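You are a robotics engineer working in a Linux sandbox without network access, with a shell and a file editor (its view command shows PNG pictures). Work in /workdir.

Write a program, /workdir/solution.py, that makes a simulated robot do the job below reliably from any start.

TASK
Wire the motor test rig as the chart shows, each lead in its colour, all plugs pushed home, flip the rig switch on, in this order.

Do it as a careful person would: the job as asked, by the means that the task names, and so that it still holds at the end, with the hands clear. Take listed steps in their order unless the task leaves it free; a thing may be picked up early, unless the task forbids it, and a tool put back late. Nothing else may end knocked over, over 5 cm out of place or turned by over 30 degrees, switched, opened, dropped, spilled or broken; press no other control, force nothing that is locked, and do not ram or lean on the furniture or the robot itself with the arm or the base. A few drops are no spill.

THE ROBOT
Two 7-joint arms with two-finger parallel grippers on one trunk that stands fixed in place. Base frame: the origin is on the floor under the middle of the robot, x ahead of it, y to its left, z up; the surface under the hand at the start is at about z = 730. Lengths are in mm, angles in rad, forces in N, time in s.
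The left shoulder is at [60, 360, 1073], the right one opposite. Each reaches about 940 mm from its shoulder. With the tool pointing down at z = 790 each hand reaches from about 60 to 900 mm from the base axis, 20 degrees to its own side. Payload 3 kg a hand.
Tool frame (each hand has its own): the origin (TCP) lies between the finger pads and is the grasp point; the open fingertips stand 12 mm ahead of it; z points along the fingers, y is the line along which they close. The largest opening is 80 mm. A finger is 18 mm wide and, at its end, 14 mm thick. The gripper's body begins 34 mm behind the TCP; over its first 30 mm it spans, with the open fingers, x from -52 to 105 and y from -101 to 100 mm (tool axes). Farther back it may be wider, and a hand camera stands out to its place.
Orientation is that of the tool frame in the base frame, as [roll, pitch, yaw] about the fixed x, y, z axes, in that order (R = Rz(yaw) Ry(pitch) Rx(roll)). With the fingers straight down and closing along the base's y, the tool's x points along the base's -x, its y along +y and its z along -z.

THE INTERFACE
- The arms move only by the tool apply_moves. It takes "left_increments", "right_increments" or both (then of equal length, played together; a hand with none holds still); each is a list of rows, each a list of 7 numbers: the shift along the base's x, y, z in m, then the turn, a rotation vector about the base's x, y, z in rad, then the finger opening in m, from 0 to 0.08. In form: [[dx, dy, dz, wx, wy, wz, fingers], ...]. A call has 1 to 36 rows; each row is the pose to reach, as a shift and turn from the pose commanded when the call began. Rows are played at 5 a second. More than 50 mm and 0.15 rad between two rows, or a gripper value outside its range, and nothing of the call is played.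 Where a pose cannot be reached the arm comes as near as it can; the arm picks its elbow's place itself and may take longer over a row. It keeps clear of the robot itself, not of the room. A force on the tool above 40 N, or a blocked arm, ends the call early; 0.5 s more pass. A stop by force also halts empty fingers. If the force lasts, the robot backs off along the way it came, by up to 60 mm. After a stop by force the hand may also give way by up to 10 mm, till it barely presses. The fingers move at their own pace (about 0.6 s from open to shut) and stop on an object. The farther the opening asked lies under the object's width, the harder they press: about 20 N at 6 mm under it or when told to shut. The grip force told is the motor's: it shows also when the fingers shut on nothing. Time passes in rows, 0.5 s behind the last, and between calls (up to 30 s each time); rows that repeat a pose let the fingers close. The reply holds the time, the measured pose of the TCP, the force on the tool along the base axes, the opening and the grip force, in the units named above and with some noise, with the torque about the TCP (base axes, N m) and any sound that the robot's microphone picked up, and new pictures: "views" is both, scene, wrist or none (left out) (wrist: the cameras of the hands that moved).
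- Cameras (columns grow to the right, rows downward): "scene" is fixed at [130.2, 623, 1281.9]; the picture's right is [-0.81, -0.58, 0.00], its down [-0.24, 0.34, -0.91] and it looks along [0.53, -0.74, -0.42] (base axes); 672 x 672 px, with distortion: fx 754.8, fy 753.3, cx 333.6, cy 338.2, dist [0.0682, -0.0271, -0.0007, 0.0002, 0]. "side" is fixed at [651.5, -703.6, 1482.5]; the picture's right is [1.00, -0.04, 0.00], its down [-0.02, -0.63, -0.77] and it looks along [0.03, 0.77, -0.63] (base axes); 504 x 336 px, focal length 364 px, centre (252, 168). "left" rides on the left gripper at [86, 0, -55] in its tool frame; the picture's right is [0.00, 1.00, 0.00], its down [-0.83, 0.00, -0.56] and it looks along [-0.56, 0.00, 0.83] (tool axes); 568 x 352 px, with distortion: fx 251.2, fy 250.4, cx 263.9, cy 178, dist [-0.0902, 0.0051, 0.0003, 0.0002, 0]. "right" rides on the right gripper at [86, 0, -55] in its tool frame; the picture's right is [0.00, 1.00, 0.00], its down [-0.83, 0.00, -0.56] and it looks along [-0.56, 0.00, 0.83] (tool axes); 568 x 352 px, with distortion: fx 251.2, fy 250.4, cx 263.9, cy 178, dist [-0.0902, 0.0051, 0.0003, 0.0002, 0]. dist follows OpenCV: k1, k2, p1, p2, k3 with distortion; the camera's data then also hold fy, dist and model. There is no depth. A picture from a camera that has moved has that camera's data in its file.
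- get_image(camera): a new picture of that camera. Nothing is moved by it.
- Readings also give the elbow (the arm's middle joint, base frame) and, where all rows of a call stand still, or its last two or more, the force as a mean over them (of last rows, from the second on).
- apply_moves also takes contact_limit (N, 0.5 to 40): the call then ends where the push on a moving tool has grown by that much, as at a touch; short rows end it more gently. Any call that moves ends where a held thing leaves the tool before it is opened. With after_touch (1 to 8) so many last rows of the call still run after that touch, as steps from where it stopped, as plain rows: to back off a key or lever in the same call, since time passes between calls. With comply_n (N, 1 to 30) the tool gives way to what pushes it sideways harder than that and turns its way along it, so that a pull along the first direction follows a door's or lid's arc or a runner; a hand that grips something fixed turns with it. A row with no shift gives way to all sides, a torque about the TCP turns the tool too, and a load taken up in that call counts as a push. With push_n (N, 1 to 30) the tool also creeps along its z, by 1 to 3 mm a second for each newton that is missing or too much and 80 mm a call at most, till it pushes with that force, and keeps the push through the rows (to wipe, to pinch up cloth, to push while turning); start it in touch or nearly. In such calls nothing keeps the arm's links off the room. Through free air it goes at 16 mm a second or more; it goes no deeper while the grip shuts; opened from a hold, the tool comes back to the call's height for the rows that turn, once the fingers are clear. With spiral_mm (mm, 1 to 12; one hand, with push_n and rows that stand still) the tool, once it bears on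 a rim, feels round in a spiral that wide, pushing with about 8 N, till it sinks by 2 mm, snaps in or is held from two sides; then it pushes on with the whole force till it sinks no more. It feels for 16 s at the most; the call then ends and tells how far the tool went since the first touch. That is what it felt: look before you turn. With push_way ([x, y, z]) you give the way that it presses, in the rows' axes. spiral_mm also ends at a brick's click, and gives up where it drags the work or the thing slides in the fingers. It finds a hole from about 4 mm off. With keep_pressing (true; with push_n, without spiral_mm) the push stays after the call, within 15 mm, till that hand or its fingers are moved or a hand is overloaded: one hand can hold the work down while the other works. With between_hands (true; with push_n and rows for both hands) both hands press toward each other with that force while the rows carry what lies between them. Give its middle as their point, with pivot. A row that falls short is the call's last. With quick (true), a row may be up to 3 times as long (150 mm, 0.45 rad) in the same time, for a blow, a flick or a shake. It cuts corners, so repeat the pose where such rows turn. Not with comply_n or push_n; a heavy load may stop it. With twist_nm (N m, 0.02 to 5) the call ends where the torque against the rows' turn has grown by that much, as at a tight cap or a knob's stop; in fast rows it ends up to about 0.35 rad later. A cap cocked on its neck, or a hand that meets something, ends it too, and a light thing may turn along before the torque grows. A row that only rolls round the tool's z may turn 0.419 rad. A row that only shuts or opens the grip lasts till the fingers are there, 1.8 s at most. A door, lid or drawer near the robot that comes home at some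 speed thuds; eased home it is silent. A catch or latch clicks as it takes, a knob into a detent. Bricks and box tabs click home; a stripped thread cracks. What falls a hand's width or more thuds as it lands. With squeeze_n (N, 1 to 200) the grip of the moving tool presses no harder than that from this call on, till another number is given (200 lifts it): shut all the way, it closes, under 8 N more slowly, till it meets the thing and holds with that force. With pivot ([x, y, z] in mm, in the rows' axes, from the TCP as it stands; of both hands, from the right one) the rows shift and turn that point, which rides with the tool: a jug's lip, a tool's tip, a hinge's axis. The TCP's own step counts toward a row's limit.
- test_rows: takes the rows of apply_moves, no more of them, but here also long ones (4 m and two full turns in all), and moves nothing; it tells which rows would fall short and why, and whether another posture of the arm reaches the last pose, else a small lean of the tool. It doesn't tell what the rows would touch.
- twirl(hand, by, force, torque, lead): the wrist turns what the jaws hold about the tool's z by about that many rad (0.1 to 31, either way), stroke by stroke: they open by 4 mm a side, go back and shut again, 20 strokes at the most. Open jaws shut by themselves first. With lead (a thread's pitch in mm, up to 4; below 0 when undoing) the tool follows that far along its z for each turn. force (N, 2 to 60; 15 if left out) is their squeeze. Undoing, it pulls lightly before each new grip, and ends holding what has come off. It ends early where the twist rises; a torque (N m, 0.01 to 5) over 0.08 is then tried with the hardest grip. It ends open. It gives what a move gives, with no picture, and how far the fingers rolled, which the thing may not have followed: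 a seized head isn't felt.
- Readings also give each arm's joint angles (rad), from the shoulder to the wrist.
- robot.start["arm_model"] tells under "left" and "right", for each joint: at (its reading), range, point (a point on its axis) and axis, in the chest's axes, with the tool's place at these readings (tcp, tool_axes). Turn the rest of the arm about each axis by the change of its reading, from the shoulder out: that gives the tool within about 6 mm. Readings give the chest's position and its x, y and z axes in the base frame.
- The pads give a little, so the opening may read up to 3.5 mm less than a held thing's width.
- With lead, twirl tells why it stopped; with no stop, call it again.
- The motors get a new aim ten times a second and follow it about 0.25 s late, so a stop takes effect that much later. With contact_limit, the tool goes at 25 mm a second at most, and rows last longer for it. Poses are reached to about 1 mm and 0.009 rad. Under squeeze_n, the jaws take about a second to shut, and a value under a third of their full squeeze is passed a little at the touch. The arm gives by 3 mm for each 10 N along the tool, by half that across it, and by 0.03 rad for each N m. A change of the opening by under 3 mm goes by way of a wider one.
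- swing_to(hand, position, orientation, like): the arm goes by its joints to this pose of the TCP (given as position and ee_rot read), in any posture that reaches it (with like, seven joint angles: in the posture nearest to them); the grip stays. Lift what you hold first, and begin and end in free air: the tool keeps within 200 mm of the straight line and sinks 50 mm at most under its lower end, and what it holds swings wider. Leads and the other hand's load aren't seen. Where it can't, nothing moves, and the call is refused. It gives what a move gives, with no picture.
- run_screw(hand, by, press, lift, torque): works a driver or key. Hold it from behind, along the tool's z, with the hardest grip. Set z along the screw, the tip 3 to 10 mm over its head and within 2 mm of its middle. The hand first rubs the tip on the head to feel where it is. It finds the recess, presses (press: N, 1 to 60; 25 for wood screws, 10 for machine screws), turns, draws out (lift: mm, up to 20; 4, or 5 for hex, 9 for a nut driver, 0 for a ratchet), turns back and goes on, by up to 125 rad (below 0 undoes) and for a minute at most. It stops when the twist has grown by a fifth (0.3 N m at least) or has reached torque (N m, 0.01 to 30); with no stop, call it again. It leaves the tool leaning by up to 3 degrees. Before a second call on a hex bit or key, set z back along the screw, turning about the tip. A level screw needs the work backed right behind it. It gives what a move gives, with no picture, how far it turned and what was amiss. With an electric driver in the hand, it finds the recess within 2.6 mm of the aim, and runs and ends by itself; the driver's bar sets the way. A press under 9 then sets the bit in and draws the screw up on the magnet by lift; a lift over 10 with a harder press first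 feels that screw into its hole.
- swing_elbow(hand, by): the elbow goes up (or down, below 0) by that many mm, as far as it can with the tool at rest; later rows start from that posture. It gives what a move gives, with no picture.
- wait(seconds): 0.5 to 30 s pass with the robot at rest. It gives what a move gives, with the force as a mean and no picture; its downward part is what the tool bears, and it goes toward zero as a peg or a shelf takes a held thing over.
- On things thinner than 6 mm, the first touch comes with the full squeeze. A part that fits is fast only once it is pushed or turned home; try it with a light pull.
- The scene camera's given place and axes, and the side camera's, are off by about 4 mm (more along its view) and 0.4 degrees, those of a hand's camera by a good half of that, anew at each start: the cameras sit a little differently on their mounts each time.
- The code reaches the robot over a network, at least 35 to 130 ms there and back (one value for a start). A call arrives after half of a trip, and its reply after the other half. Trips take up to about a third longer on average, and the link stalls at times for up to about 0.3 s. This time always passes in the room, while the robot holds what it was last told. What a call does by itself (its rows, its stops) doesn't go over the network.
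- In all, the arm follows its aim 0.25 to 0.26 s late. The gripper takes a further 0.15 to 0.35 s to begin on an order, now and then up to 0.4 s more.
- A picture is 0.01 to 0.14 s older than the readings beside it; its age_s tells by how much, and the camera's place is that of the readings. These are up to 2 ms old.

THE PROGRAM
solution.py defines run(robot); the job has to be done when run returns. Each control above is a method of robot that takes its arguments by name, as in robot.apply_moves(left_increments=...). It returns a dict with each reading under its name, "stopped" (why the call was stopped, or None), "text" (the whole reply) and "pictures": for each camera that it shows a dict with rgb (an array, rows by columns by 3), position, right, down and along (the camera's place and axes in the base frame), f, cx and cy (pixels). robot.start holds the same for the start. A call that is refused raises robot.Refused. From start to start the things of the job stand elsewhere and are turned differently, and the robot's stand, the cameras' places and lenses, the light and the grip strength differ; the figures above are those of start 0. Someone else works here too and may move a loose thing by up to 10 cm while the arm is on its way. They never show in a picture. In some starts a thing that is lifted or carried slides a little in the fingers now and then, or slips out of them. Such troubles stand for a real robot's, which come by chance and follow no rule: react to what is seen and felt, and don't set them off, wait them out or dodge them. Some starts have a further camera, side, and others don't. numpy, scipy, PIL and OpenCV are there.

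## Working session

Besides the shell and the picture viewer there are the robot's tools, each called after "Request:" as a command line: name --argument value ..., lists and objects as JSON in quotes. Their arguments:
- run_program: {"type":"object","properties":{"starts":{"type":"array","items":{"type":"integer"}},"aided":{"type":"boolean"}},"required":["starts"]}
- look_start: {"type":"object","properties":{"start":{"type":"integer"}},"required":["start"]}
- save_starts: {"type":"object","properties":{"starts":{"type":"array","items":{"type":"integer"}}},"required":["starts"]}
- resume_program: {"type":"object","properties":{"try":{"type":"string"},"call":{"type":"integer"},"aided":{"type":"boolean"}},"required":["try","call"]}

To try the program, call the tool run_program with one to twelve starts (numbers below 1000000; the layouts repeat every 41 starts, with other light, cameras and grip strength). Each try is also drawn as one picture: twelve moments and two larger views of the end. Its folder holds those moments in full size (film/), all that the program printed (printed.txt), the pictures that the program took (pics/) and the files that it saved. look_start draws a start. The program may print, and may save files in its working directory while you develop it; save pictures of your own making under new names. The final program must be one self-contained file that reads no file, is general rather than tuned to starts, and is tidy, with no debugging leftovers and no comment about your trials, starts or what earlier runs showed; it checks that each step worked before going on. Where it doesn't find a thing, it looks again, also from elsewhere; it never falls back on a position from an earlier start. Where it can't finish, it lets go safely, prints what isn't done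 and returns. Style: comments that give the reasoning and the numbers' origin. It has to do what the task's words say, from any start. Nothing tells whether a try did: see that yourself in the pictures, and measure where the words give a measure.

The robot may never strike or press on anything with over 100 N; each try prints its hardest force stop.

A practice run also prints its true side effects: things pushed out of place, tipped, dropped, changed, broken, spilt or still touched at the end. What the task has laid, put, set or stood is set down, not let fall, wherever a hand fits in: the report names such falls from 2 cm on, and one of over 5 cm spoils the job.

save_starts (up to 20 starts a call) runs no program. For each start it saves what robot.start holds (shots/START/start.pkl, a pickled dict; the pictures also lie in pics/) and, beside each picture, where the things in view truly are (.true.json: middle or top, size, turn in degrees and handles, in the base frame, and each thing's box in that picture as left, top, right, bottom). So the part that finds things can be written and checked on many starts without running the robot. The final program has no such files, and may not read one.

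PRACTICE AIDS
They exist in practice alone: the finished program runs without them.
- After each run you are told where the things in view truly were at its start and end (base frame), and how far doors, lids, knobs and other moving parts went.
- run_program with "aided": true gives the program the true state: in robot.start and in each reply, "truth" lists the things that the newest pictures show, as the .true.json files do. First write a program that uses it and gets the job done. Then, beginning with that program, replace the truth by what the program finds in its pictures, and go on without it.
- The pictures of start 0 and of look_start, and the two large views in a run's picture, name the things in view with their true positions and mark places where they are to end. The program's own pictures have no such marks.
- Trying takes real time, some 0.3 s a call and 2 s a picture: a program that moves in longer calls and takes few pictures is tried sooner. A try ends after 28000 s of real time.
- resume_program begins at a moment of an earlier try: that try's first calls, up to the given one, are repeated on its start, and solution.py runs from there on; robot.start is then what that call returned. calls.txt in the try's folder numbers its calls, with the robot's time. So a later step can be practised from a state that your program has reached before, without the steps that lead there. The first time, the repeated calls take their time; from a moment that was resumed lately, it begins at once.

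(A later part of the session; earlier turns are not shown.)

```bash
cd /workdir; ls; ls src tmp runs; cat src/p1_base.py
```

```text
pics
runs
shots
solution.py
src
start0
tmp
runs:
003_start10
004_start10
005_start1
005_start10
005_start2

src:
p1_base.py

tmp:
a.png
b.png
cam.py
lay.png
layouts.py
m0.png
m1.png
mont.py
t_rig.py
tagged.py
import cv2
import numpy as np
from scipy import ndimage
from scipy.optimize import least_squares
from scipy.spatial import cKDTree
from scipy.spatial.transform import Rotation

# --------------------------------------------------------------------------------------
# Sizes, in mm.  The rig frame has its origin on the bench under the middle of the socket
# row; X points into the sockets, Y to the left, Z up.  The sizes of the rig, the leads and
# the hand are measured in rectified hand-camera pictures, unless they are marked as given.
# --------------------------------------------------------------------------------------
BENCH_Z = 730.0                 # given, and only a first guess: the sockets refine it
SOCKET_NAMES = ("battery +", "battery -", "controller +", "controller -",
                "A", "B", "C", "U", "V", "W")
SOCKET_Y = np.array([189.0, 153, 90, 54, 14, -22, -58, -117, -153, -189])
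SOCKET_Z = 53.0
SOCKETS = np.c_[np.zeros(10), SOCKET_Y, np.full(10, SOCKET_Z)]
# What a hand must not touch: X from, X to, Y from, Y to, top.
RIG_BLOCKS = ((-10, 85, -230, 232, 8),        # base board
              (0, 72, -214, 216, 76),         # the three housings
              (27, 70, -35, 65, 90),          # heat sink
              (30, 68, -200, -125, 113),      # motor
              (42, 58, 158, 184, 90),         # switch knob, in either position
              (85, 400, -400, 400, 60),       # the chart, which leans back
              (130, 400, -400, 400, 330))
KNOB = np.array([50.0, 176.0, 83.0])          # middle of the switch knob when off
KNOB_TRAVEL = 10.0                            # towards -Y, where the housing says ON

PLUG_RADIUS = 5.5
PLUG_BARREL = 21.0              # from the shoulder (the face that meets the socket) backwards
PLUG_LENGTH = 30.0              # barrel and taper
PIN_LENGTH = 15.0
CABLE_RADIUS = 2.0
CABLE_LENGTH = 300.0
COLOURS = ("red", "black", "yellow", "blue", "green")
HUES = {"red": 0.0, "yellow": 47.0, "green": 135.0, "blue": 220.0}      # degrees

FINGER_TIP = 12.0               # given: fingertips ahead of the TCP
FINGER_HALF_WIDTH = 9.0         # given
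FINGER_THICKNESS = 14.0         # given
CAMERA_IN_TOOL = np.array([86.0, 0.0, -55.0])                           # given
TOOL_DOWN = np.diag([-1.0, 1.0, -1.0])                                  # given
SIDE = {"left": 1.0, "right": -1.0}


class Trouble(Exception):
    """Something that ends the job; the text says what."""


def unit(v):
    return v / np.maximum(np.linalg.norm(v, axis=-1, keepdims=True), 1e-9)


def wrap(angle):
    return (angle + np.pi) % (2 * np.pi) - np.pi


def heading(yaw, pitch=0.0):
    return np.array([np.cos(yaw) * np.cos(pitch), np.sin(yaw) * np.cos(pitch), np.sin(pitch)])


def about_z(yaw):
    return Rotation.from_euler("z", yaw).as_matrix()


def tool_axes(yaw, tilt):
    """Fingers down, leaning their tips forward by tilt; the camera trails behind the heading."""
    return about_z(yaw) @ Rotation.from_euler("y", -tilt).as_matrix() @ TOOL_DOWN


def ramp(x, low, high):
    return np.clip((x - low) / (high - low), 0.0, 1.0)


def grid(*axes):
    return np.stack(np.meshgrid(*axes, indexing="ij"), -1)


class Frame:
    """An upright frame (origin, yaw) in the base frame."""

    def __init__(self, origin=(0.0, 0.0, 0.0), yaw=0.0):
        self.origin, self.yaw, self.axes = np.array(origin, float), float(yaw), about_z(yaw)

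    def to_base(self, points):
        return np.asarray(points, float) @ self.axes.T + self.origin

    def from_base(self, points):
        return (np.asarray(points, float) - self.origin) @ self.axes


# --------------------------------------------------------------------------------------
# Pictures
# --------------------------------------------------------------------------------------
class View:
    """A hand-camera picture, with its camera placed in a chosen frame."""

    def __init__(self, reply, hand):
        picture = reply["pictures"][hand]
        self.hand = hand
        self.rgb = np.asarray(picture["rgb"], np.float32)
        self.grey = self.rgb.mean(axis=2)
        self.lens = np.array([[picture["f"], 0, picture["cx"]],
                              [0, picture.get("fy", picture["f"]), picture["cy"]], [0, 0, 1.0]])
        self.dist = np.array(picture.get("dist", np.zeros(5)), float)
        u, _, vt = np.linalg.svd(np.array([picture[k] for k in ("right", "down", "along")], float))
        self.told = np.array(picture["position"], float), u @ vt
        self.tool = (np.array(reply[hand + "_position"], float),
                     Rotation.from_euler("xyz", reply[hand + "_ee_rot"]).as_matrix())
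        self.opening = reply[hand + "_grip_width"]
        self.place(Frame(), np.zeros(6))
        self.clear = self.off_fingers(margin=3.5)
        self.maps = None

    def place(self, frame, mount):
        """mount is the camera's error on the hand: shift and turn in the camera's own axes."""
        position, axes = self.told
        self.position = frame.from_base(position + mount[:3] @ axes)
        self.axes = Rotation.from_rotvec(mount[3:]).as_matrix() @ axes @ frame.axes
        self.tcp, self.tcp_axes = frame.from_base(self.tool[0]), frame.axes.T @ self.tool[1]
        return self

    def project(self, points):
        q = (np.asarray(points, float) - self.position) @ self.axes.T
        depth = np.maximum(q[..., 2], 1e-3)
        # Far outside the picture the lens formula folds back, so it is cut off there.
        x, y = np.clip(q[..., 0] / depth, -1.7, 1.7), np.clip(q[..., 1] / depth, -1.2, 1.2)
        k1, k2, p1, p2, k3 = self.dist
        r2 = x * x + y * y
        radial = 1 + r2 * (k1 + r2 * (k2 + r2 * k3))
        u = x * radial + 2 * p1 * x * y + p2 * (r2 + 2 * x * x)
        v = y * radial + p1 * (r2 + 2 * y * y) + 2 * p2 * x * y
        return np.stack([u * self.lens[0, 0] + self.lens[0, 2],
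                         v * self.lens[1, 1] + self.lens[1, 2]], -1)

    def on_plane(self, pixels, axis, value):
        """Where the rays through the pixels meet the plane on which coordinate axis is value."""
        pixels = np.asarray(pixels, float).reshape(-1, 1, 2)
        flat = cv2.undistortPointsIter(pixels, self.lens, self.dist, None, None, (3, 20, 1e-5))
        rays = np.c_[flat.reshape(-1, 2), np.ones(len(pixels))] @ self.axes
        return self.position + rays * ((value - self.position[axis]) / rays[:, axis])[:, None]

    def sample(self, points, *images):
        """The images' values where the points appear; 0 outside the picture."""
        pixels = self.project(points).astype(np.float32)
        shape, count = pixels.shape[:-1], pixels.size // 2
        rows = np.resize(pixels, (-(-count // 1024), 1024, 2))      # remap limits its width
        values = [cv2.remap(image, rows, None, cv2.INTER_LINEAR) for image in images]
        return [v.reshape((-1,) + v.shape[2:])[:count].reshape(shape + v.shape[2:])
                for v in values]

    def off_fingers(self, margin):
        """1 where the picture shows the room, 0 where it may show the hand's own fingers."""
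        mask = np.ones(self.grey.shape, np.float32)
        inner = self.opening / 2 - margin
        tip = [(y, z) for y in (inner, inner + FINGER_THICKNESS + 2 * margin)
               for z in (FINGER_TIP + margin, -10)]
        shank = tip[1::2] + [(inner + 9, -25), (inner + 26 + 2 * margin, -25),
                             (inner + 9, -50), (inner + 26 + 2 * margin, -50)]
        for sign in (-1, 1):
            for outline in (tip, shank):
                corners = np.array([(x, sign * y, z) for y, z in outline for x in (-11, 11)])
                pixels = self.project(self.tcp + corners @ self.tcp_axes.T)
                cv2.fillConvexPoly(mask, cv2.convexHull(pixels.round().astype(np.int32)), 0.0)
        mask[[0, -1]] = mask[:, [0, -1]] = 0
        return mask


# --------------------------------------------------------------------------------------
# The rig: found by its row of ten sockets, each a dark hole in a light ring
# --------------------------------------------------------------------------------------
def find_rig(views):
    """A first estimate of the rig frame from distant views, or None."""
    step = 2.0
    xs, ys = np.arange(400, 950, step), np.arange(-600, 600, step)
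    spots = grid(xs, ys, [BENCH_Z + SOCKET_Z])[:, :, 0]
    turn = np.arange(8) * np.pi / 4
    circle = np.c_[np.zeros(8), np.cos(turn), np.sin(turn)]
    likeness = np.zeros(spots.shape[:2], np.float32)
    for view in views:
        light = np.log(view.grey + 10)
        hole, clear = view.sample(spots, light, view.clear)
        ring = np.array([view.sample(spots + 5.3 * c, light)[0] for c in circle])
        wall = np.array([view.sample(spots + 11 * c, light)[0] for c in circle[[0, 4, 5, 6, 7]]])
        # A ring is lighter than its hole all the way round, and no darker than the housing.
        contrast = np.sort(ring, axis=0)[1] - hole + np.minimum(ring.mean(0) - wall.mean(0), 0)
        likeness = np.maximum(likeness, np.clip(contrast, 0, 0.25) / 0.25 * (clear > 0.99))
    likeness = ndimage.maximum_filter(likeness, (5, 3))
    best = (0.0, None)
    for yaw in np.arange(-0.5, 0.501, 0.01):
        def row_sum(offsets):
            shifts = np.round(np.outer(offsets, [-np.sin(yaw), np.cos(yaw)]) / step).astype(int)
            return sum(np.roll(likeness, -s, (0, 1)) for s in shifts)
        # Print and fins answer everywhere; sockets answer only at their own spacing.
        score = row_sum(SOCKET_Y) - row_sum((SOCKET_Y[1:] + SOCKET_Y[:-1]) / 2)
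        score = ndimage.gaussian_filter(score, 1.0)
        i, j = np.unravel_index(score.argmax(), score.shape)
        if score[i, j] > best[0]:
            best = (score[i, j], Frame((xs[i], ys[j], BENCH_Z), yaw))
    return best[1] if best[0] > 4.0 else None


def find_sockets(view, reach):
    """{socket number: pixel} for the empty sockets seen within reach mm of where they belong."""
    step, radius = 0.25, 9.0              # the ring ends at 7.5 mm and its label begins at 9.5
    half = int(radius / step)
    rings = np.hypot(*np.mgrid[-half:half + 1, -half:half + 1]) * step
    bands = [((rings >= r) & (rings < r + 1)).astype(np.float32) for r in np.arange(radius)]
    disc = sum(bands)
    span = np.arange(-(reach + radius), reach + radius + step / 2, step)
    found = {}
    for number, socket in enumerate(SOCKETS):
        patch, clear = view.sample(socket + grid([0.0], span, span)[0], view.grey, view.clear)

        def mean(image, kernel):
            return cv2.matchTemplate(image, kernel / kernel.sum(), cv2.TM_CCORR)
        # The middle is where most of the patch's variance is explained by the radius alone.
        patch = patch - patch.mean()
        means, level = [mean(patch, band) for band in bands], mean(patch, disc)
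        explained = sum(band.sum() * (m - level) ** 2 for band, m in zip(bands, means)) / disc.sum()
        score = explained / (mean(patch * patch, disc) - level ** 2 + 4)
        score *= (means[5] - means[0] > 6) & (mean(clear, disc) > 0.999)
        i, j = np.unravel_index(score.argmax(), score.shape)
        around = score[max(i - 1, 0):i + 2, max(j - 1, 0):j + 2]
        if score[i, j] < 0.7 or around.shape != (3, 3) or around.min() <= 0:
            continue
        peak = [k + (a - c) / (2 * (a - 2 * b + c) - 1e-9)
                for k, (a, b, c) in ((i, around[:, 1]), (j, around[1]))]
        found[number] = view.project(socket + np.r_[0, np.array(peak) * step - reach])
    return found


def fit_rig(views, frame, mounts):
    """Fit the rig frame and both cameras' mounting errors to the sockets in all views.

    Views from different hand orientations tell the two apart.  The mounts are held towards
    zero by their given spread, a good half of 4 mm and 0.4 degrees.
    Returns the frame, the mounts and how many sightings agree with them for each hand.
    """
    spread = np.tile([2.5, 2.5, 3.5, 0.005, 0.005, 0.005], 2)
    pixel_noise = 0.2

    def unpack(p):
        errors = p[4:] * spread
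        return Frame(p[:3], p[3] / 200), {"left": errors[:6], "right": errors[6:]}

    def misses(p):
        rig, errors = unpack(p)
        return [view.place(rig, errors[view.hand]).project(SOCKETS[k]) - pixel
                for view, k, pixel in sightings]

    p = np.r_[frame.origin, frame.yaw * 200, np.r_[mounts["left"], mounts["right"]] / spread]
    for reach in (12.0, 3.0):
        frame, mounts = unpack(p)
        sightings = []
        for view in views:
            found = find_sockets(view.place(frame, mounts[view.hand]), reach)
            if found:
                sightings.append((view, list(found), np.array(list(found.values()))))
        if not sightings:
            return frame, mounts, dict.fromkeys(SIDE, 0)
        p = least_squares(lambda q: np.r_[np.vstack(misses(q)).ravel() / pixel_noise, q[4:]],
                          p, loss="soft_l1", f_scale=2.0).x
    agree = dict.fromkeys(SIDE, 0)
    for (view, _, _), miss in zip(sightings, misses(p)):
        agree[view.hand] += int((np.linalg.norm(miss, axis=1) < 1.0).sum())
    return (*unpack(p), agree)
```

```bash
cd /workdir; cat solution.py; cat tmp/t_rig.py; cat tmp/tagged.py; cat tmp/cam.py; cat tmp/mont.py
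```

```text
import numpy as np, pickle, time
from scipy.spatial.transform import Rotation as Rot
DOWN=np.array([[-1,0,0],[0,1,0],[0,0,-1.]])
def ori(yaw,tilt):
    return Rot.from_euler('z',yaw).as_matrix()@Rot.from_euler('y',-tilt).as_matrix()@DOWN
SY=[13,-23,-86,-122,-162,-198,-234,-293,-329,-365]
W={'red':(0,2),'black':(1,3),'yellow':(4,7),'blue':(5,9),'green':(6,8)}
def run(robot):
    st={'r':robot.start,'truth':{}}
    log=[]
    def pose(h):
        r=st['r']; return np.array(r[h+'_position']),Rot.from_euler('xyz',r[h+'_ee_rot']).as_matrix()
    cmd={h:pose(h) for h in ('left','right')}
    def move(h,p,R,g=0.08,views='none',hold=0,step=40,tag='',**kw):
        p0,R0=cmd[h]; d=np.array(p)-p0; w=Rot.from_matrix(R@R0.T).as_rotvec()
        n=int(max(np.linalg.norm(d)/step,np.linalg.norm(w)/0.13))+1
        rows=[[*(d*k/n/1000),*(w*k/n),g] for k in range(1,n+1)]
        rows+=[rows[-1]]*hold
        r=robot.apply_moves(**{h+'_increments':rows},views=views,**kw); st['r']=r
        r['tag']=tag; r['hand']=h
        if views!='none': log.append(r)
        cmd[h]=(np.array(p,float),R)
        e=pose(h)[0]-p; ew=Rot.from_matrix(pose(h)[1]@R.T).as_rotvec()
        if r['stopped'] or np.linalg.norm(e)>12 or 'push_n' in kw: cmd[h]=pose(h)
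        if r['stopped'] or np.linalg.norm(e)>4 or tag in('grip','push'):
          print(r['t'],tag,h,np.round(p,1),'err',e.round(1),ew.round(3),'F',r[h+'_force'],'g',r[h+'_grip_width'],r[h+'_gripper_force'],r['stopped'],r.get('heard'),r[h+'_joint angles'])
        return r
    def plugs(c,tr):
        lead=[x for x in tr if x['name']==c+' test lead'][0]
        out=[]
        for x in tr:
            if x['name']==c+' test plug':
                a=np.radians(x['yaw']-90); d=np.array([np.cos(a),np.sin(a),0]); p=np.array(x['centre'])
                f=lambda q:min(np.linalg.norm(q-k) for k in lead['corners'])
                if f(p+21*d)<f(p-21*d) or (min(f(p+21*d),f(p-21*d))>6 and d[0]<-0.5): a+=np.pi
                out.append((p,(a+np.pi)%(2*np.pi)-np.pi,x['tilt']))
        return out
    sw=[x for x in robot.start['truth'] if 'switch' in x['name']][0]
    o=np.array([sw['centre'][0]-50,sw['centre'][1],0])
    def park(h):
        s=1 if h=='left' else -1
        move(h,[430,s*430,1000],ori(0,0))
    def campose(c,yaw,T):
        R=ori(yaw,T); return np.array(c)-R@[86,0,-55],R
    park('left');park('right')
    print(robot.test_rows(left_increments=[[0.5,-0.6,-0.2,0,0,0,0.08]]))
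    print(robot.test_rows(left_increments=[[0.1,-0.3,-0.2,0,0,0,0.08]]))
    cur=None
    def use(h):
        nonlocal cur
        if cur and cur!=h: park(cur)
        cur=h
    for h in ('left','right'):
        use(h); s=1 if h=='left' else -1
        yc=o[1]-175+s*80
        move(h,*campose([330,s*60,1020],0,0.1),views='wrist',tag='over')
        for yaw,T,D in ((0,0.25,190),(0.6,0.15,170),(-0.6,0.15,170),(0,-0.25,200)):
            R=ori(yaw,T); ax=R@[-0.44,0,0.9]
            move(h,*campose(np.array([o[0],yc,783])-ax*D,yaw,T),views='wrist',tag='cal',hold=1)
    T=0.2
    for c in ('green','yellow','blue','black','red'):
        todo=list(W[c])
        while todo:
            ym=o[1]+np.mean([SY[k] for k in W[c]])
            h='left' if ym>0 else 'right'
            use(h)
            for dy,dx in ((70,-190),(-70,-150)):
                r=move(h,*campose([o[0]+dx,ym+dy,960],0,-0.35),views='wrist',tag='survey',hold=1)
            tr=robot.get_image(camera='scene')['truth']
            pl=[p for p in plugs(c,tr) if p[0][2]<770]
            print(c,[((p[0]-o).tolist(),int(np.degrees(p[1])),p[2]) for p in pl])
            if len(pl)!=len(todo): print('lost'); break
            pl.sort(key=lambda p:-p[0][1])
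            def cost(i):
                p,a,_=pl[i]
                return abs(p[1]-o[1]-SY[todo[i]])+3*max(0,p[0]+100*abs(np.sin(a))+25-o[0])
            i=min(range(len(pl)),key=cost)
            p,a,_=pl[i]; k=todo.pop(i)
            h='left' if p[1]+o[1]+SY[k]>0 else 'right'
            use(h)
            for ag in np.linspace(a,0,8):
                if p[0]+100*abs(np.sin(ag))+15<o[0] or abs(ag-a)>0.5: break
            d=np.array([np.cos(ag),np.sin(ag),0]); p[2]=735.6
            G=p-d*(5+8.5*np.tan(T))+[0,0,8.8]
            move(h,G+[0,0,90],ori(ag,T),g=.024,views='wrist',tag='hover',hold=1)
            r=move(h,G,ori(ag,T),g=.024,step=15,contact_limit=8,tag='down')
            G=cmd[h][0]
            r=move(h,G,ori(ag,T),g=0,hold=2,views='wrist',tag='grip')
            move(h,G+[-10,0,65],ori(ag,T),g=0,step=20,tag='lift')
            S=o+[0,SY[k],783]
            off=np.array([22.5+5+8.5*np.tan(T),0,-8.8])
            move(h,S-off+[-25,0,18],ori(0,T),g=0,step=20,tag='carry')
            r=move(h,S-off+[-6,0,0],ori(0,T),g=0,step=10,hold=1,views='wrist',tag='pre')
            print('   in hand',[((x[0]-S).tolist(),int(np.degrees(x[1])),x[2]) for x in plugs(c,r['truth']) if x[0][2]>770])
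            r=move(h,cmd[h][0],ori(0,T),g=0,hold=10,push_n=16,push_way=[1,0,0],spiral_mm=4,tag='push')
            print('   ',[l for l in r['text'].split('\n') if not l.startswith(('left','right','chest','t:'))])
            p=pose(h)[0]
            move(h,p+[-1,0,0],ori(0,T),g=.022,hold=1)
            r=move(h,p+[-10,0,60],ori(0,T),g=.022,views='wrist',tag='after',step=25)
            print('   after',[((x[0]-S).tolist(),int(np.degrees(x[1])),x[2]) for x in plugs(c,r['truth'])])
    use('left'); h='left'
    K=o+[50,0,0]
    move(h,K+[0,25,880],ori(0,0.3),g=0,views='both',tag='sw')
    move(h,K+[0,25,823],ori(0,0.3),g=0,views='wrist',tag='sw',step=10)
    for k in range(22,4,-2):
        r=move(h,K+[0,k,823],ori(0,0.3),g=0,hold=2,tag='push')
        if abs(r['left_force'][1])>12: break
    move(h,K+[0,25,880],ori(0,0.3),g=0,views='both',tag='sw')
    park(h)
    pickle.dump(log,open('log.pkl','wb'))
import sys,pickle,time,glob,json; sys.path.insert(0,'src')
from p1_base import *
np.set_printoptions(precision=2,suppress=True,linewidth=200)
for run in sys.argv[1:]:
    L=pickle.load(open(run+'/log.pkl','rb'))
    sw=[x for x in L[0]['truth'] if 'switch' in x['name']][0]['centre']; true=np.array([sw[0]-50,sw[1]-176,730])
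    t=time.time()
    f=find_rig([View(r,r['hand']) for r in L if r['tag']=='over']); t1=time.time()
    V=[View(r,r['hand']) for r in L if r['tag']=='cal']
    f2,m,ag=fit_rig(V,f,{h:np.zeros(6) for h in SIDE})
    print(run,f.origin-true,round(f.yaw,3),'|',f2.origin-true,round(f2.yaw,4),ag,round(t1-t,1),round(time.time()-t1,1))
    print('  ',*[np.r_[m[h][:3],m[h][3:]*57.3] for h in SIDE])
    res={k:[] for k in range(10)}
    for v in V:
        for k,px in find_sockets(v,3).items(): res[k].append(v.on_plane(px,0,0)[0]-SOCKETS[k])
    print('  dy',np.array([np.mean(res[k],0)[1] for k in res]),'\n  dz',np.array([np.mean(res[k],0)[2] for k in res]),'\n  sd',np.array([np.std(res[k],0).max() for k in res]))
import sys,pickle,cv2,numpy as np
run,tag,cols,sc=sys.argv[1],sys.argv[2].split(','),int(sys.argv[3]),float(sys.argv[4])
sl=eval('slice('+sys.argv[5]+')') if len(sys.argv)>5 else slice(None)
L=[r for r in pickle.load(open(run+'/log.pkl','rb')) if r['tag'] in tag][sl]
ims=[]
for r in L:
    im=r['pictures'][r['hand']]['rgb'][::-1,::-1,::-1].copy()
    im=cv2.resize(im,None,fx=sc,fy=sc,interpolation=cv2.INTER_CUBIC if sc>1 else cv2.INTER_AREA)
    cv2.putText(im,f"{r['t']} {r['tag']} {r['hand']}",(5,15),0,.5,(0,255,255),1); ims.append(im)
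while len(ims)%cols: ims.append(ims[0]*0)
cv2.imwrite('tmp/a.png',np.vstack([np.hstack(ims[i:i+cols]) for i in range(0,len(ims),cols)]))
import numpy as np,cv2,json,pickle
class Cam:
    def __init__(s,p):
        s.p=np.array(p['position'],float); s.R=np.array([p['right'],p['down'],p['along']],float)
        u,_,v=np.linalg.svd(s.R); s.R=u@v
        s.K=np.array([[p['f'],0,p['cx']],[0,p.get('fy',p['f']),p['cy']],[0,0,1.]]); s.d=np.array(p.get('dist',[0]*5),float)
        s.rgb=p.get('rgb')
    def proj(s,P):
        P=np.asarray(P,float); q=(P-s.p)@s.R.T
        x=q[...,0]/q[...,2];y=q[...,1]/q[...,2];r=x*x+y*y;k1,k2,p1,p2,k3=s.d
        f=1+k1*r+k2*r*r+k3*r**3
        u=x*f+2*p1*x*y+p2*(r+2*x*x); v=y*f+p1*(r+2*y*y)+2*p2*x*y
        return np.stack([u*s.K[0,0]+s.K[0,2],v*s.K[1,1]+s.K[1,2]],-1)
    def ray(s,uv):
        uv=np.asarray(uv,float).reshape(-1,1,2)
        n=cv2.undistortPointsIter(uv,s.K,s.d,None,None,(3,30,1e-6)).reshape(-1,2)
        d=np.c_[n,np.ones(len(n))]@s.R
        return d/np.linalg.norm(d,axis=1,keepdims=True)
    def hit(s,uv,ax,val):
        d=s.ray(uv); return s.p+d*((val-s.p[ax])/d[:,ax])[:,None]
def load(f):
    p=json.load(open(f[:-4]+'.json')); p['rgb']=cv2.imread(f)[:,:,::-1].copy(); return Cam(p)
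def tri(obs):
    A=np.zeros((3,3));b=np.zeros(3)
    for c,uv in obs:
        d=c.ray(uv)[0];M=np.eye(3)-np.outer(d,d);A+=M;b+=M@c.p
    X=np.linalg.solve(A,b); return X,[np.round(c.proj(X)-uv,1) for c,uv in obs]
def warp(c,P):
    uv=c.proj(P).astype(np.float32)
    return cv2.remap(c.rgb,uv[...,0],uv[...,1],cv2.INTER_CUBIC)
import sys,cv2,numpy as np
# usage: mont.py out cols scale files...
out,cols,sc=sys.argv[1],int(sys.argv[2]),float(sys.argv[3])
ims=[]
for f in sys.argv[4:]:
    im=cv2.imread(f); im=cv2.resize(im,None,fx=sc,fy=sc,interpolation=cv2.INTER_CUBIC if sc>1 else cv2.INTER_AREA)
    cv2.putText(im,f.split('/')[-1][:-4],(5,15),0,.5,(0,255,255),1); ims.append(im)
H=max(i.shape[0] for i in ims);W=max(i.shape[1] for i in ims)
rows=(len(ims)+cols-1)//cols
m=np.zeros((rows*H,cols*W,3),np.uint8)
for k,i in enumerate(ims): m[k//cols*H:k//cols*H+i.shape[0],k%cols*W:k%cols*W+i.shape[1]]=i
cv2.imwrite(out,m)
```

View /workdir/start0/pics/000_scene.png

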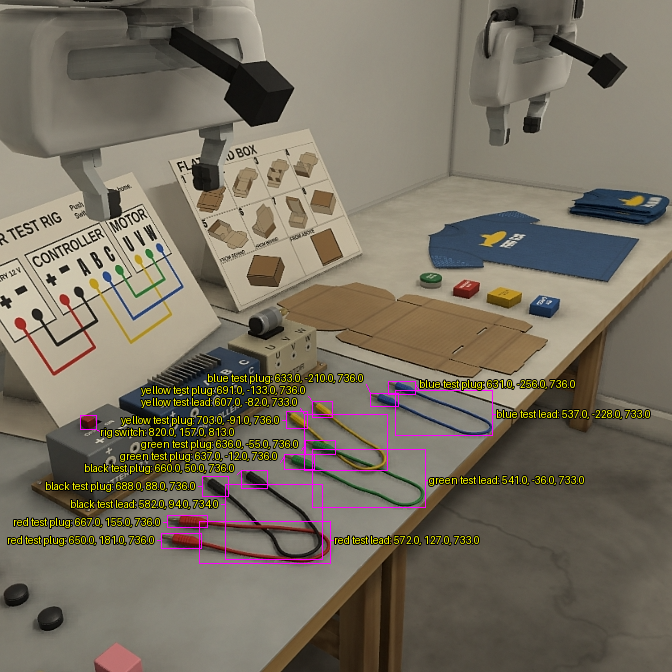

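View /workdir/tmp/lay.png

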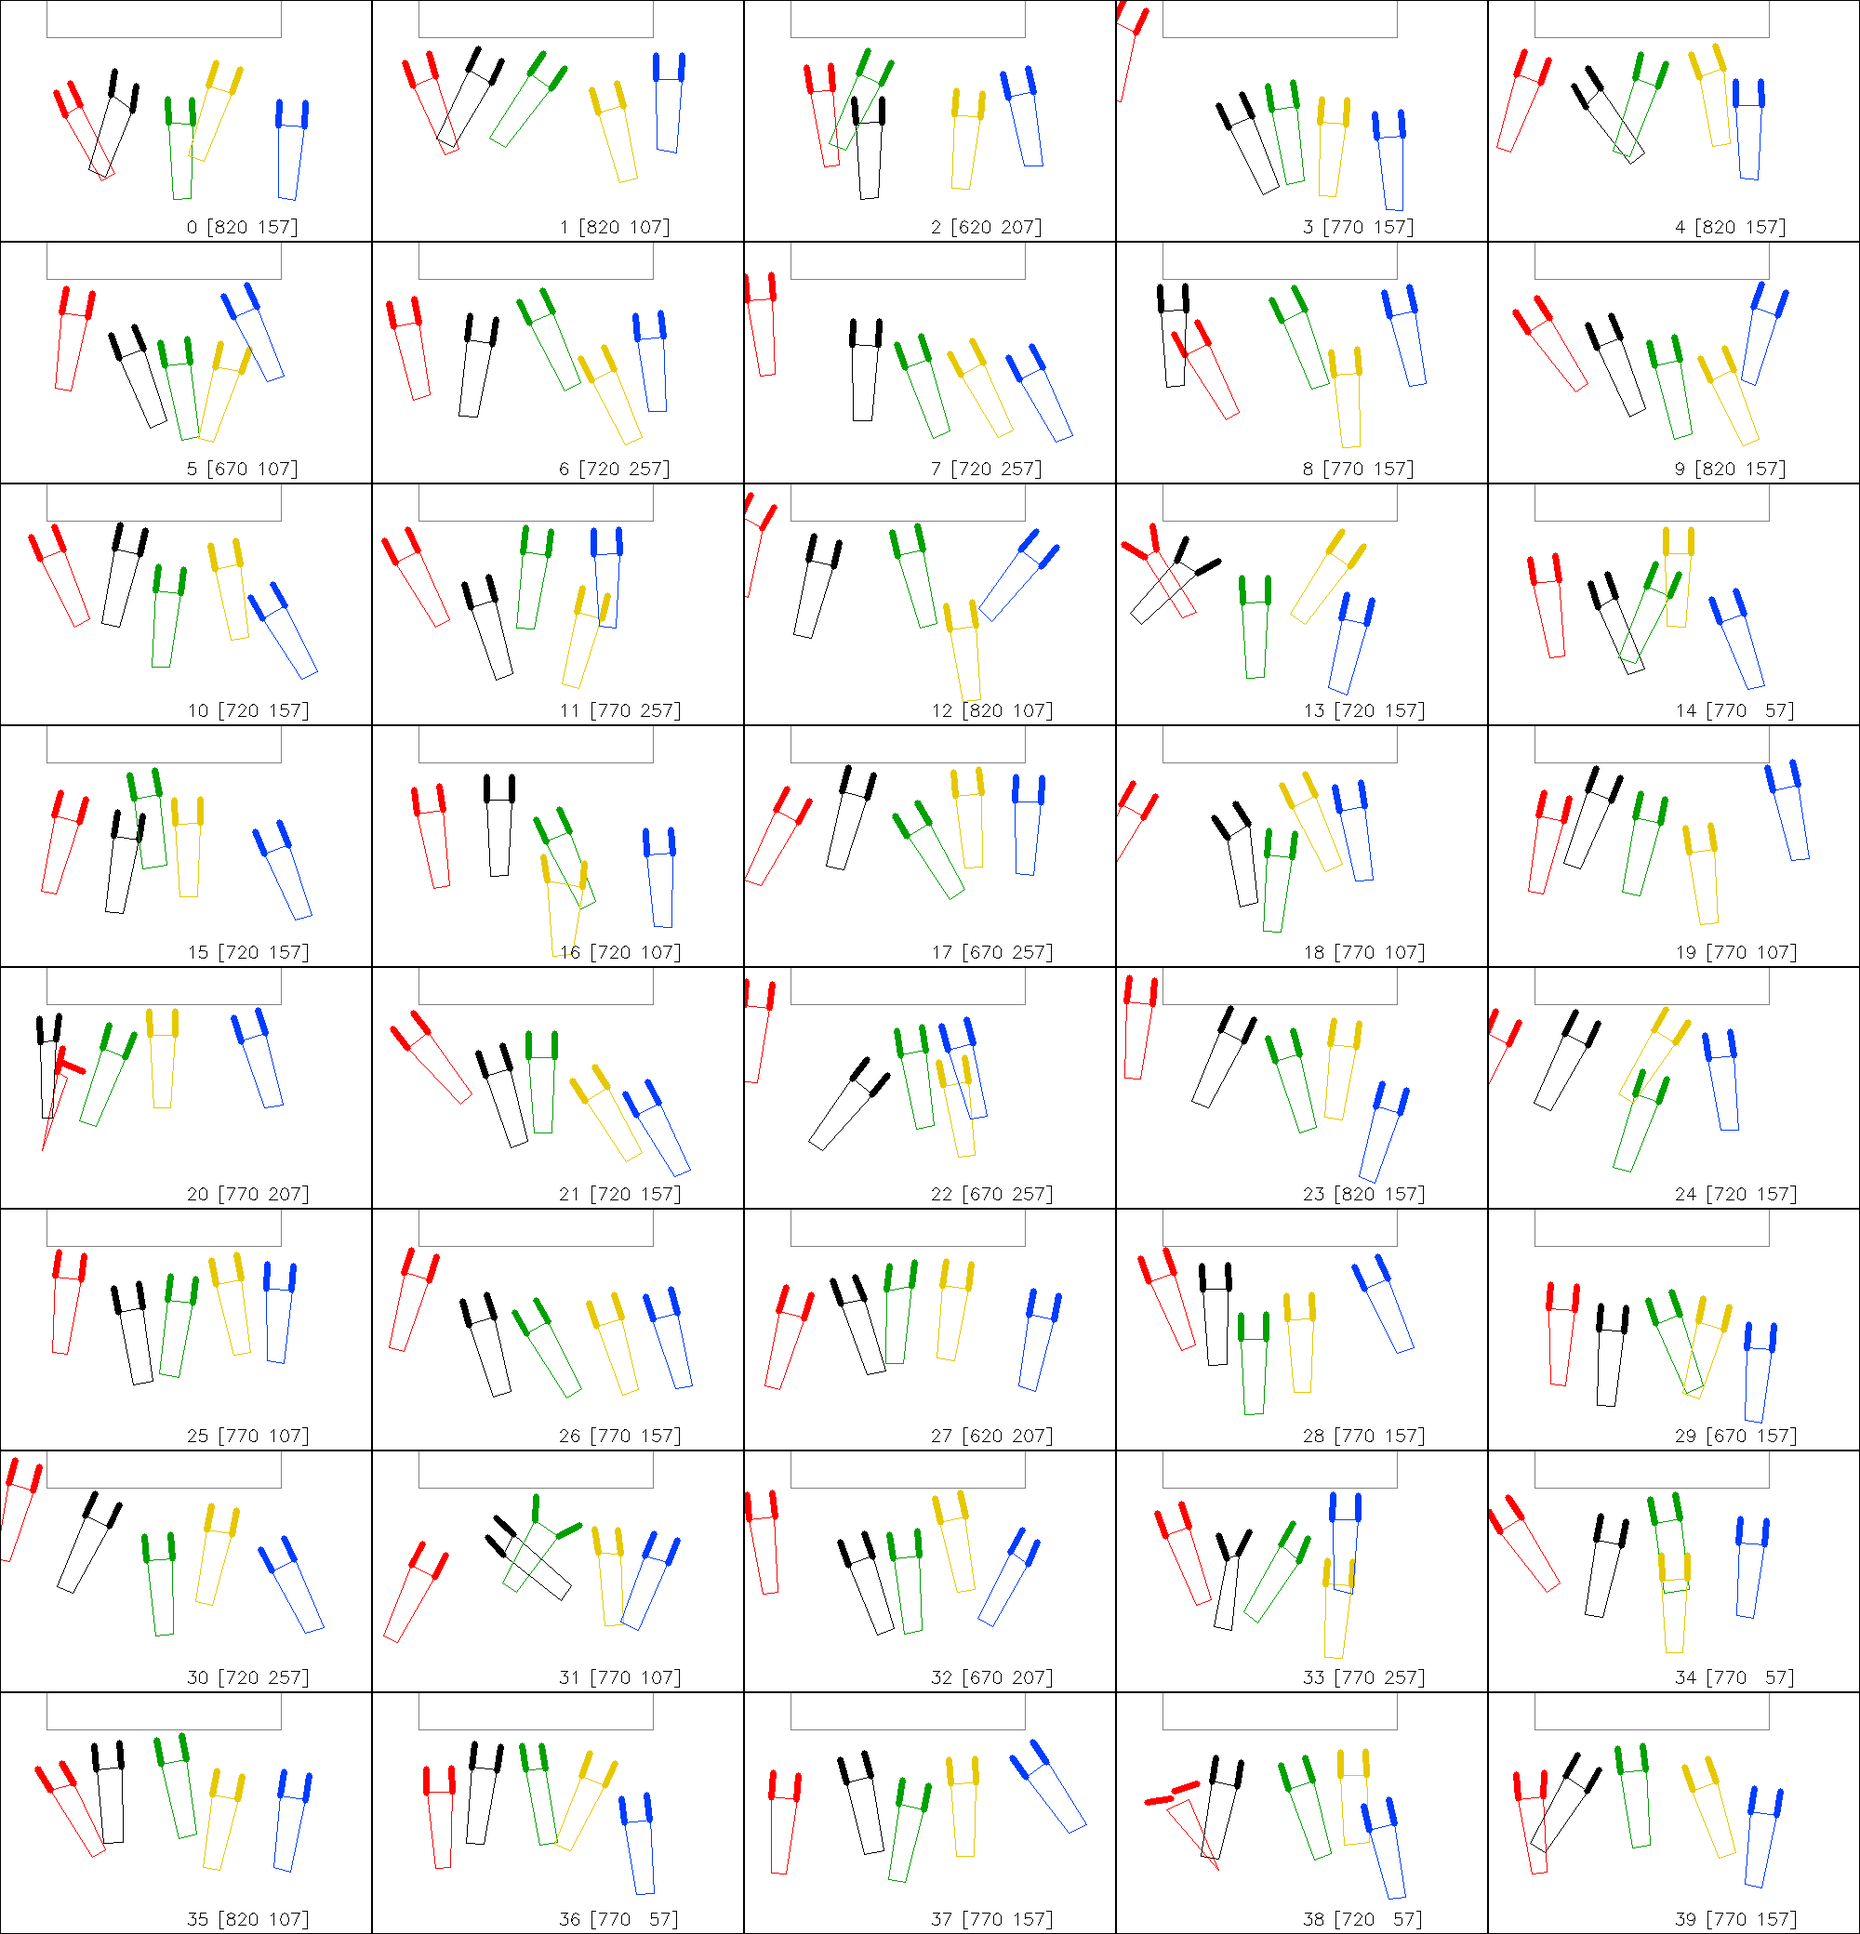

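```bash
cd /workdir; python tmp/tagged.py runs/005_start10 survey 3 1.0 0,9; cat tmp/layouts.py
```

```text
import pickle,cv2,numpy as np,json,glob
col={'red':(0,0,255),'black':(0,0,0),'green':(0,160,0),'yellow':(0,200,230),'blue':(255,60,0)}
tiles=[]
for i in range(40):
    th={}
    for f in glob.glob(f'shots/{i}/pics/*.true.json'):
        for x in json.load(open(f))['things']:
            th[(x['name'],tuple(x['centre']))]=x
    sw=[x for x in th.values() if 'switch' in x['name']][0]
    o=np.array(sw['centre'][:2])
    im=np.full((260,400,3),255,np.uint8)
    S=0.6
    P=lambda p:(int(80-(p[1]-o[1])*S),int(10-(p[0]-o[0])*S))
    cv2.rectangle(im,P(o+[-50,50]),P(o+[30,-370]),(128,128,128),1)
    out=[]
    for x in th.values():
        c=x['name'].split()[0]
        if 'plug' in x['name']:
            a=np.radians(x['yaw']-90); d=np.array([np.cos(a),np.sin(a)]); p=np.array(x['centre'][:2])
            cv2.line(im,P(p-22*d),P(p+22*d),col[c],5)
            out.append((c,(p-o).astype(int).tolist(),int(x['yaw']-90),x['centre'][2],x['tilt']))
        elif 'lead' in x['name']:
            cv2.polylines(im,[np.array([P(q) for q in x['corners']])],True,col[c],1)
    cv2.putText(im,f"{i} {o.astype(int)}",(200,250),0,.6,(0,0,0),1)
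    cv2.rectangle(im,(0,0),(399,259),(0,0,0),1)
    tiles.append(im)
    print(i,o,sw['axis'],'x',min(a[1][0] for a in out),max(a[1][0] for a in out),'y',min(a[1][1] for a in out),max(a[1][1] for a in out),'yaw',min(a[2] for a in out),max(a[2] for a in out),'z',max(a[3] for a in out),'tilt',min(a[4] for a in out),len(out))
m=np.vstack([np.hstack(tiles[k*5:k*5+5]) for k in range(8)])
cv2.imwrite('tmp/lay.png',m)
```

View /workdir/tmp/a.png

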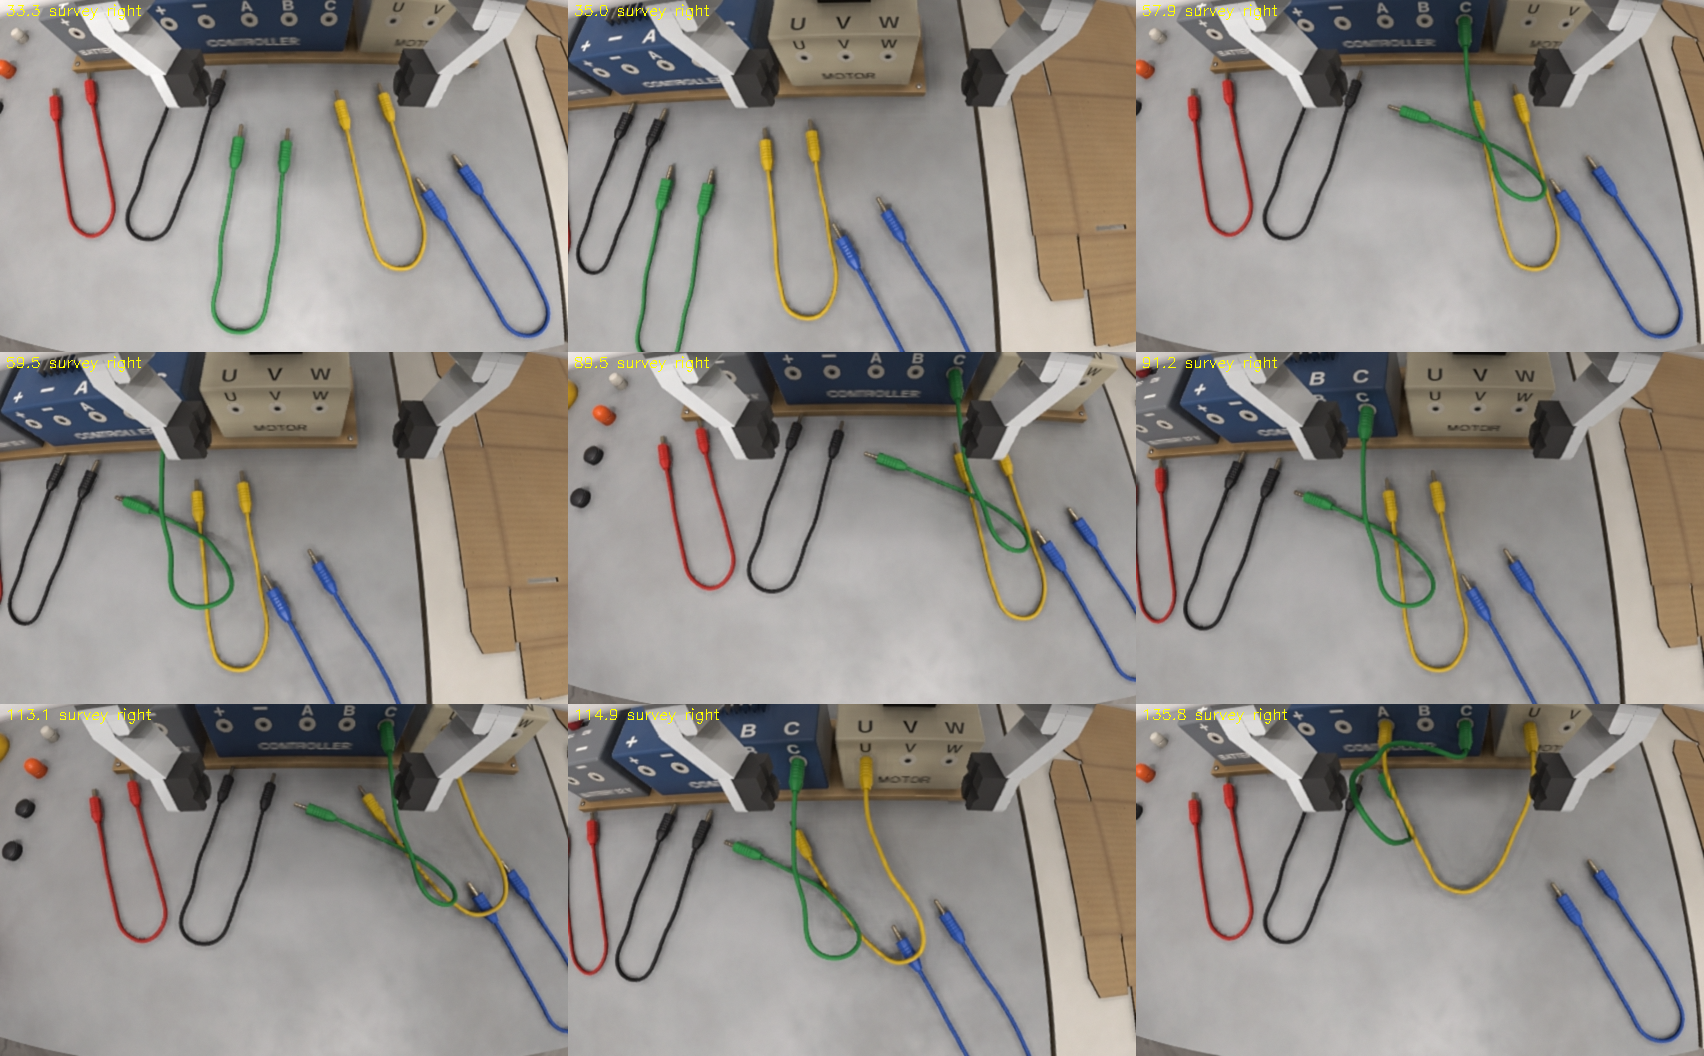

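```bash
cd /workdir; python tmp/tagged.py runs/005_start2 hover,grip,pre,after 4 0.85 0,16
```

```text
(no output)
```

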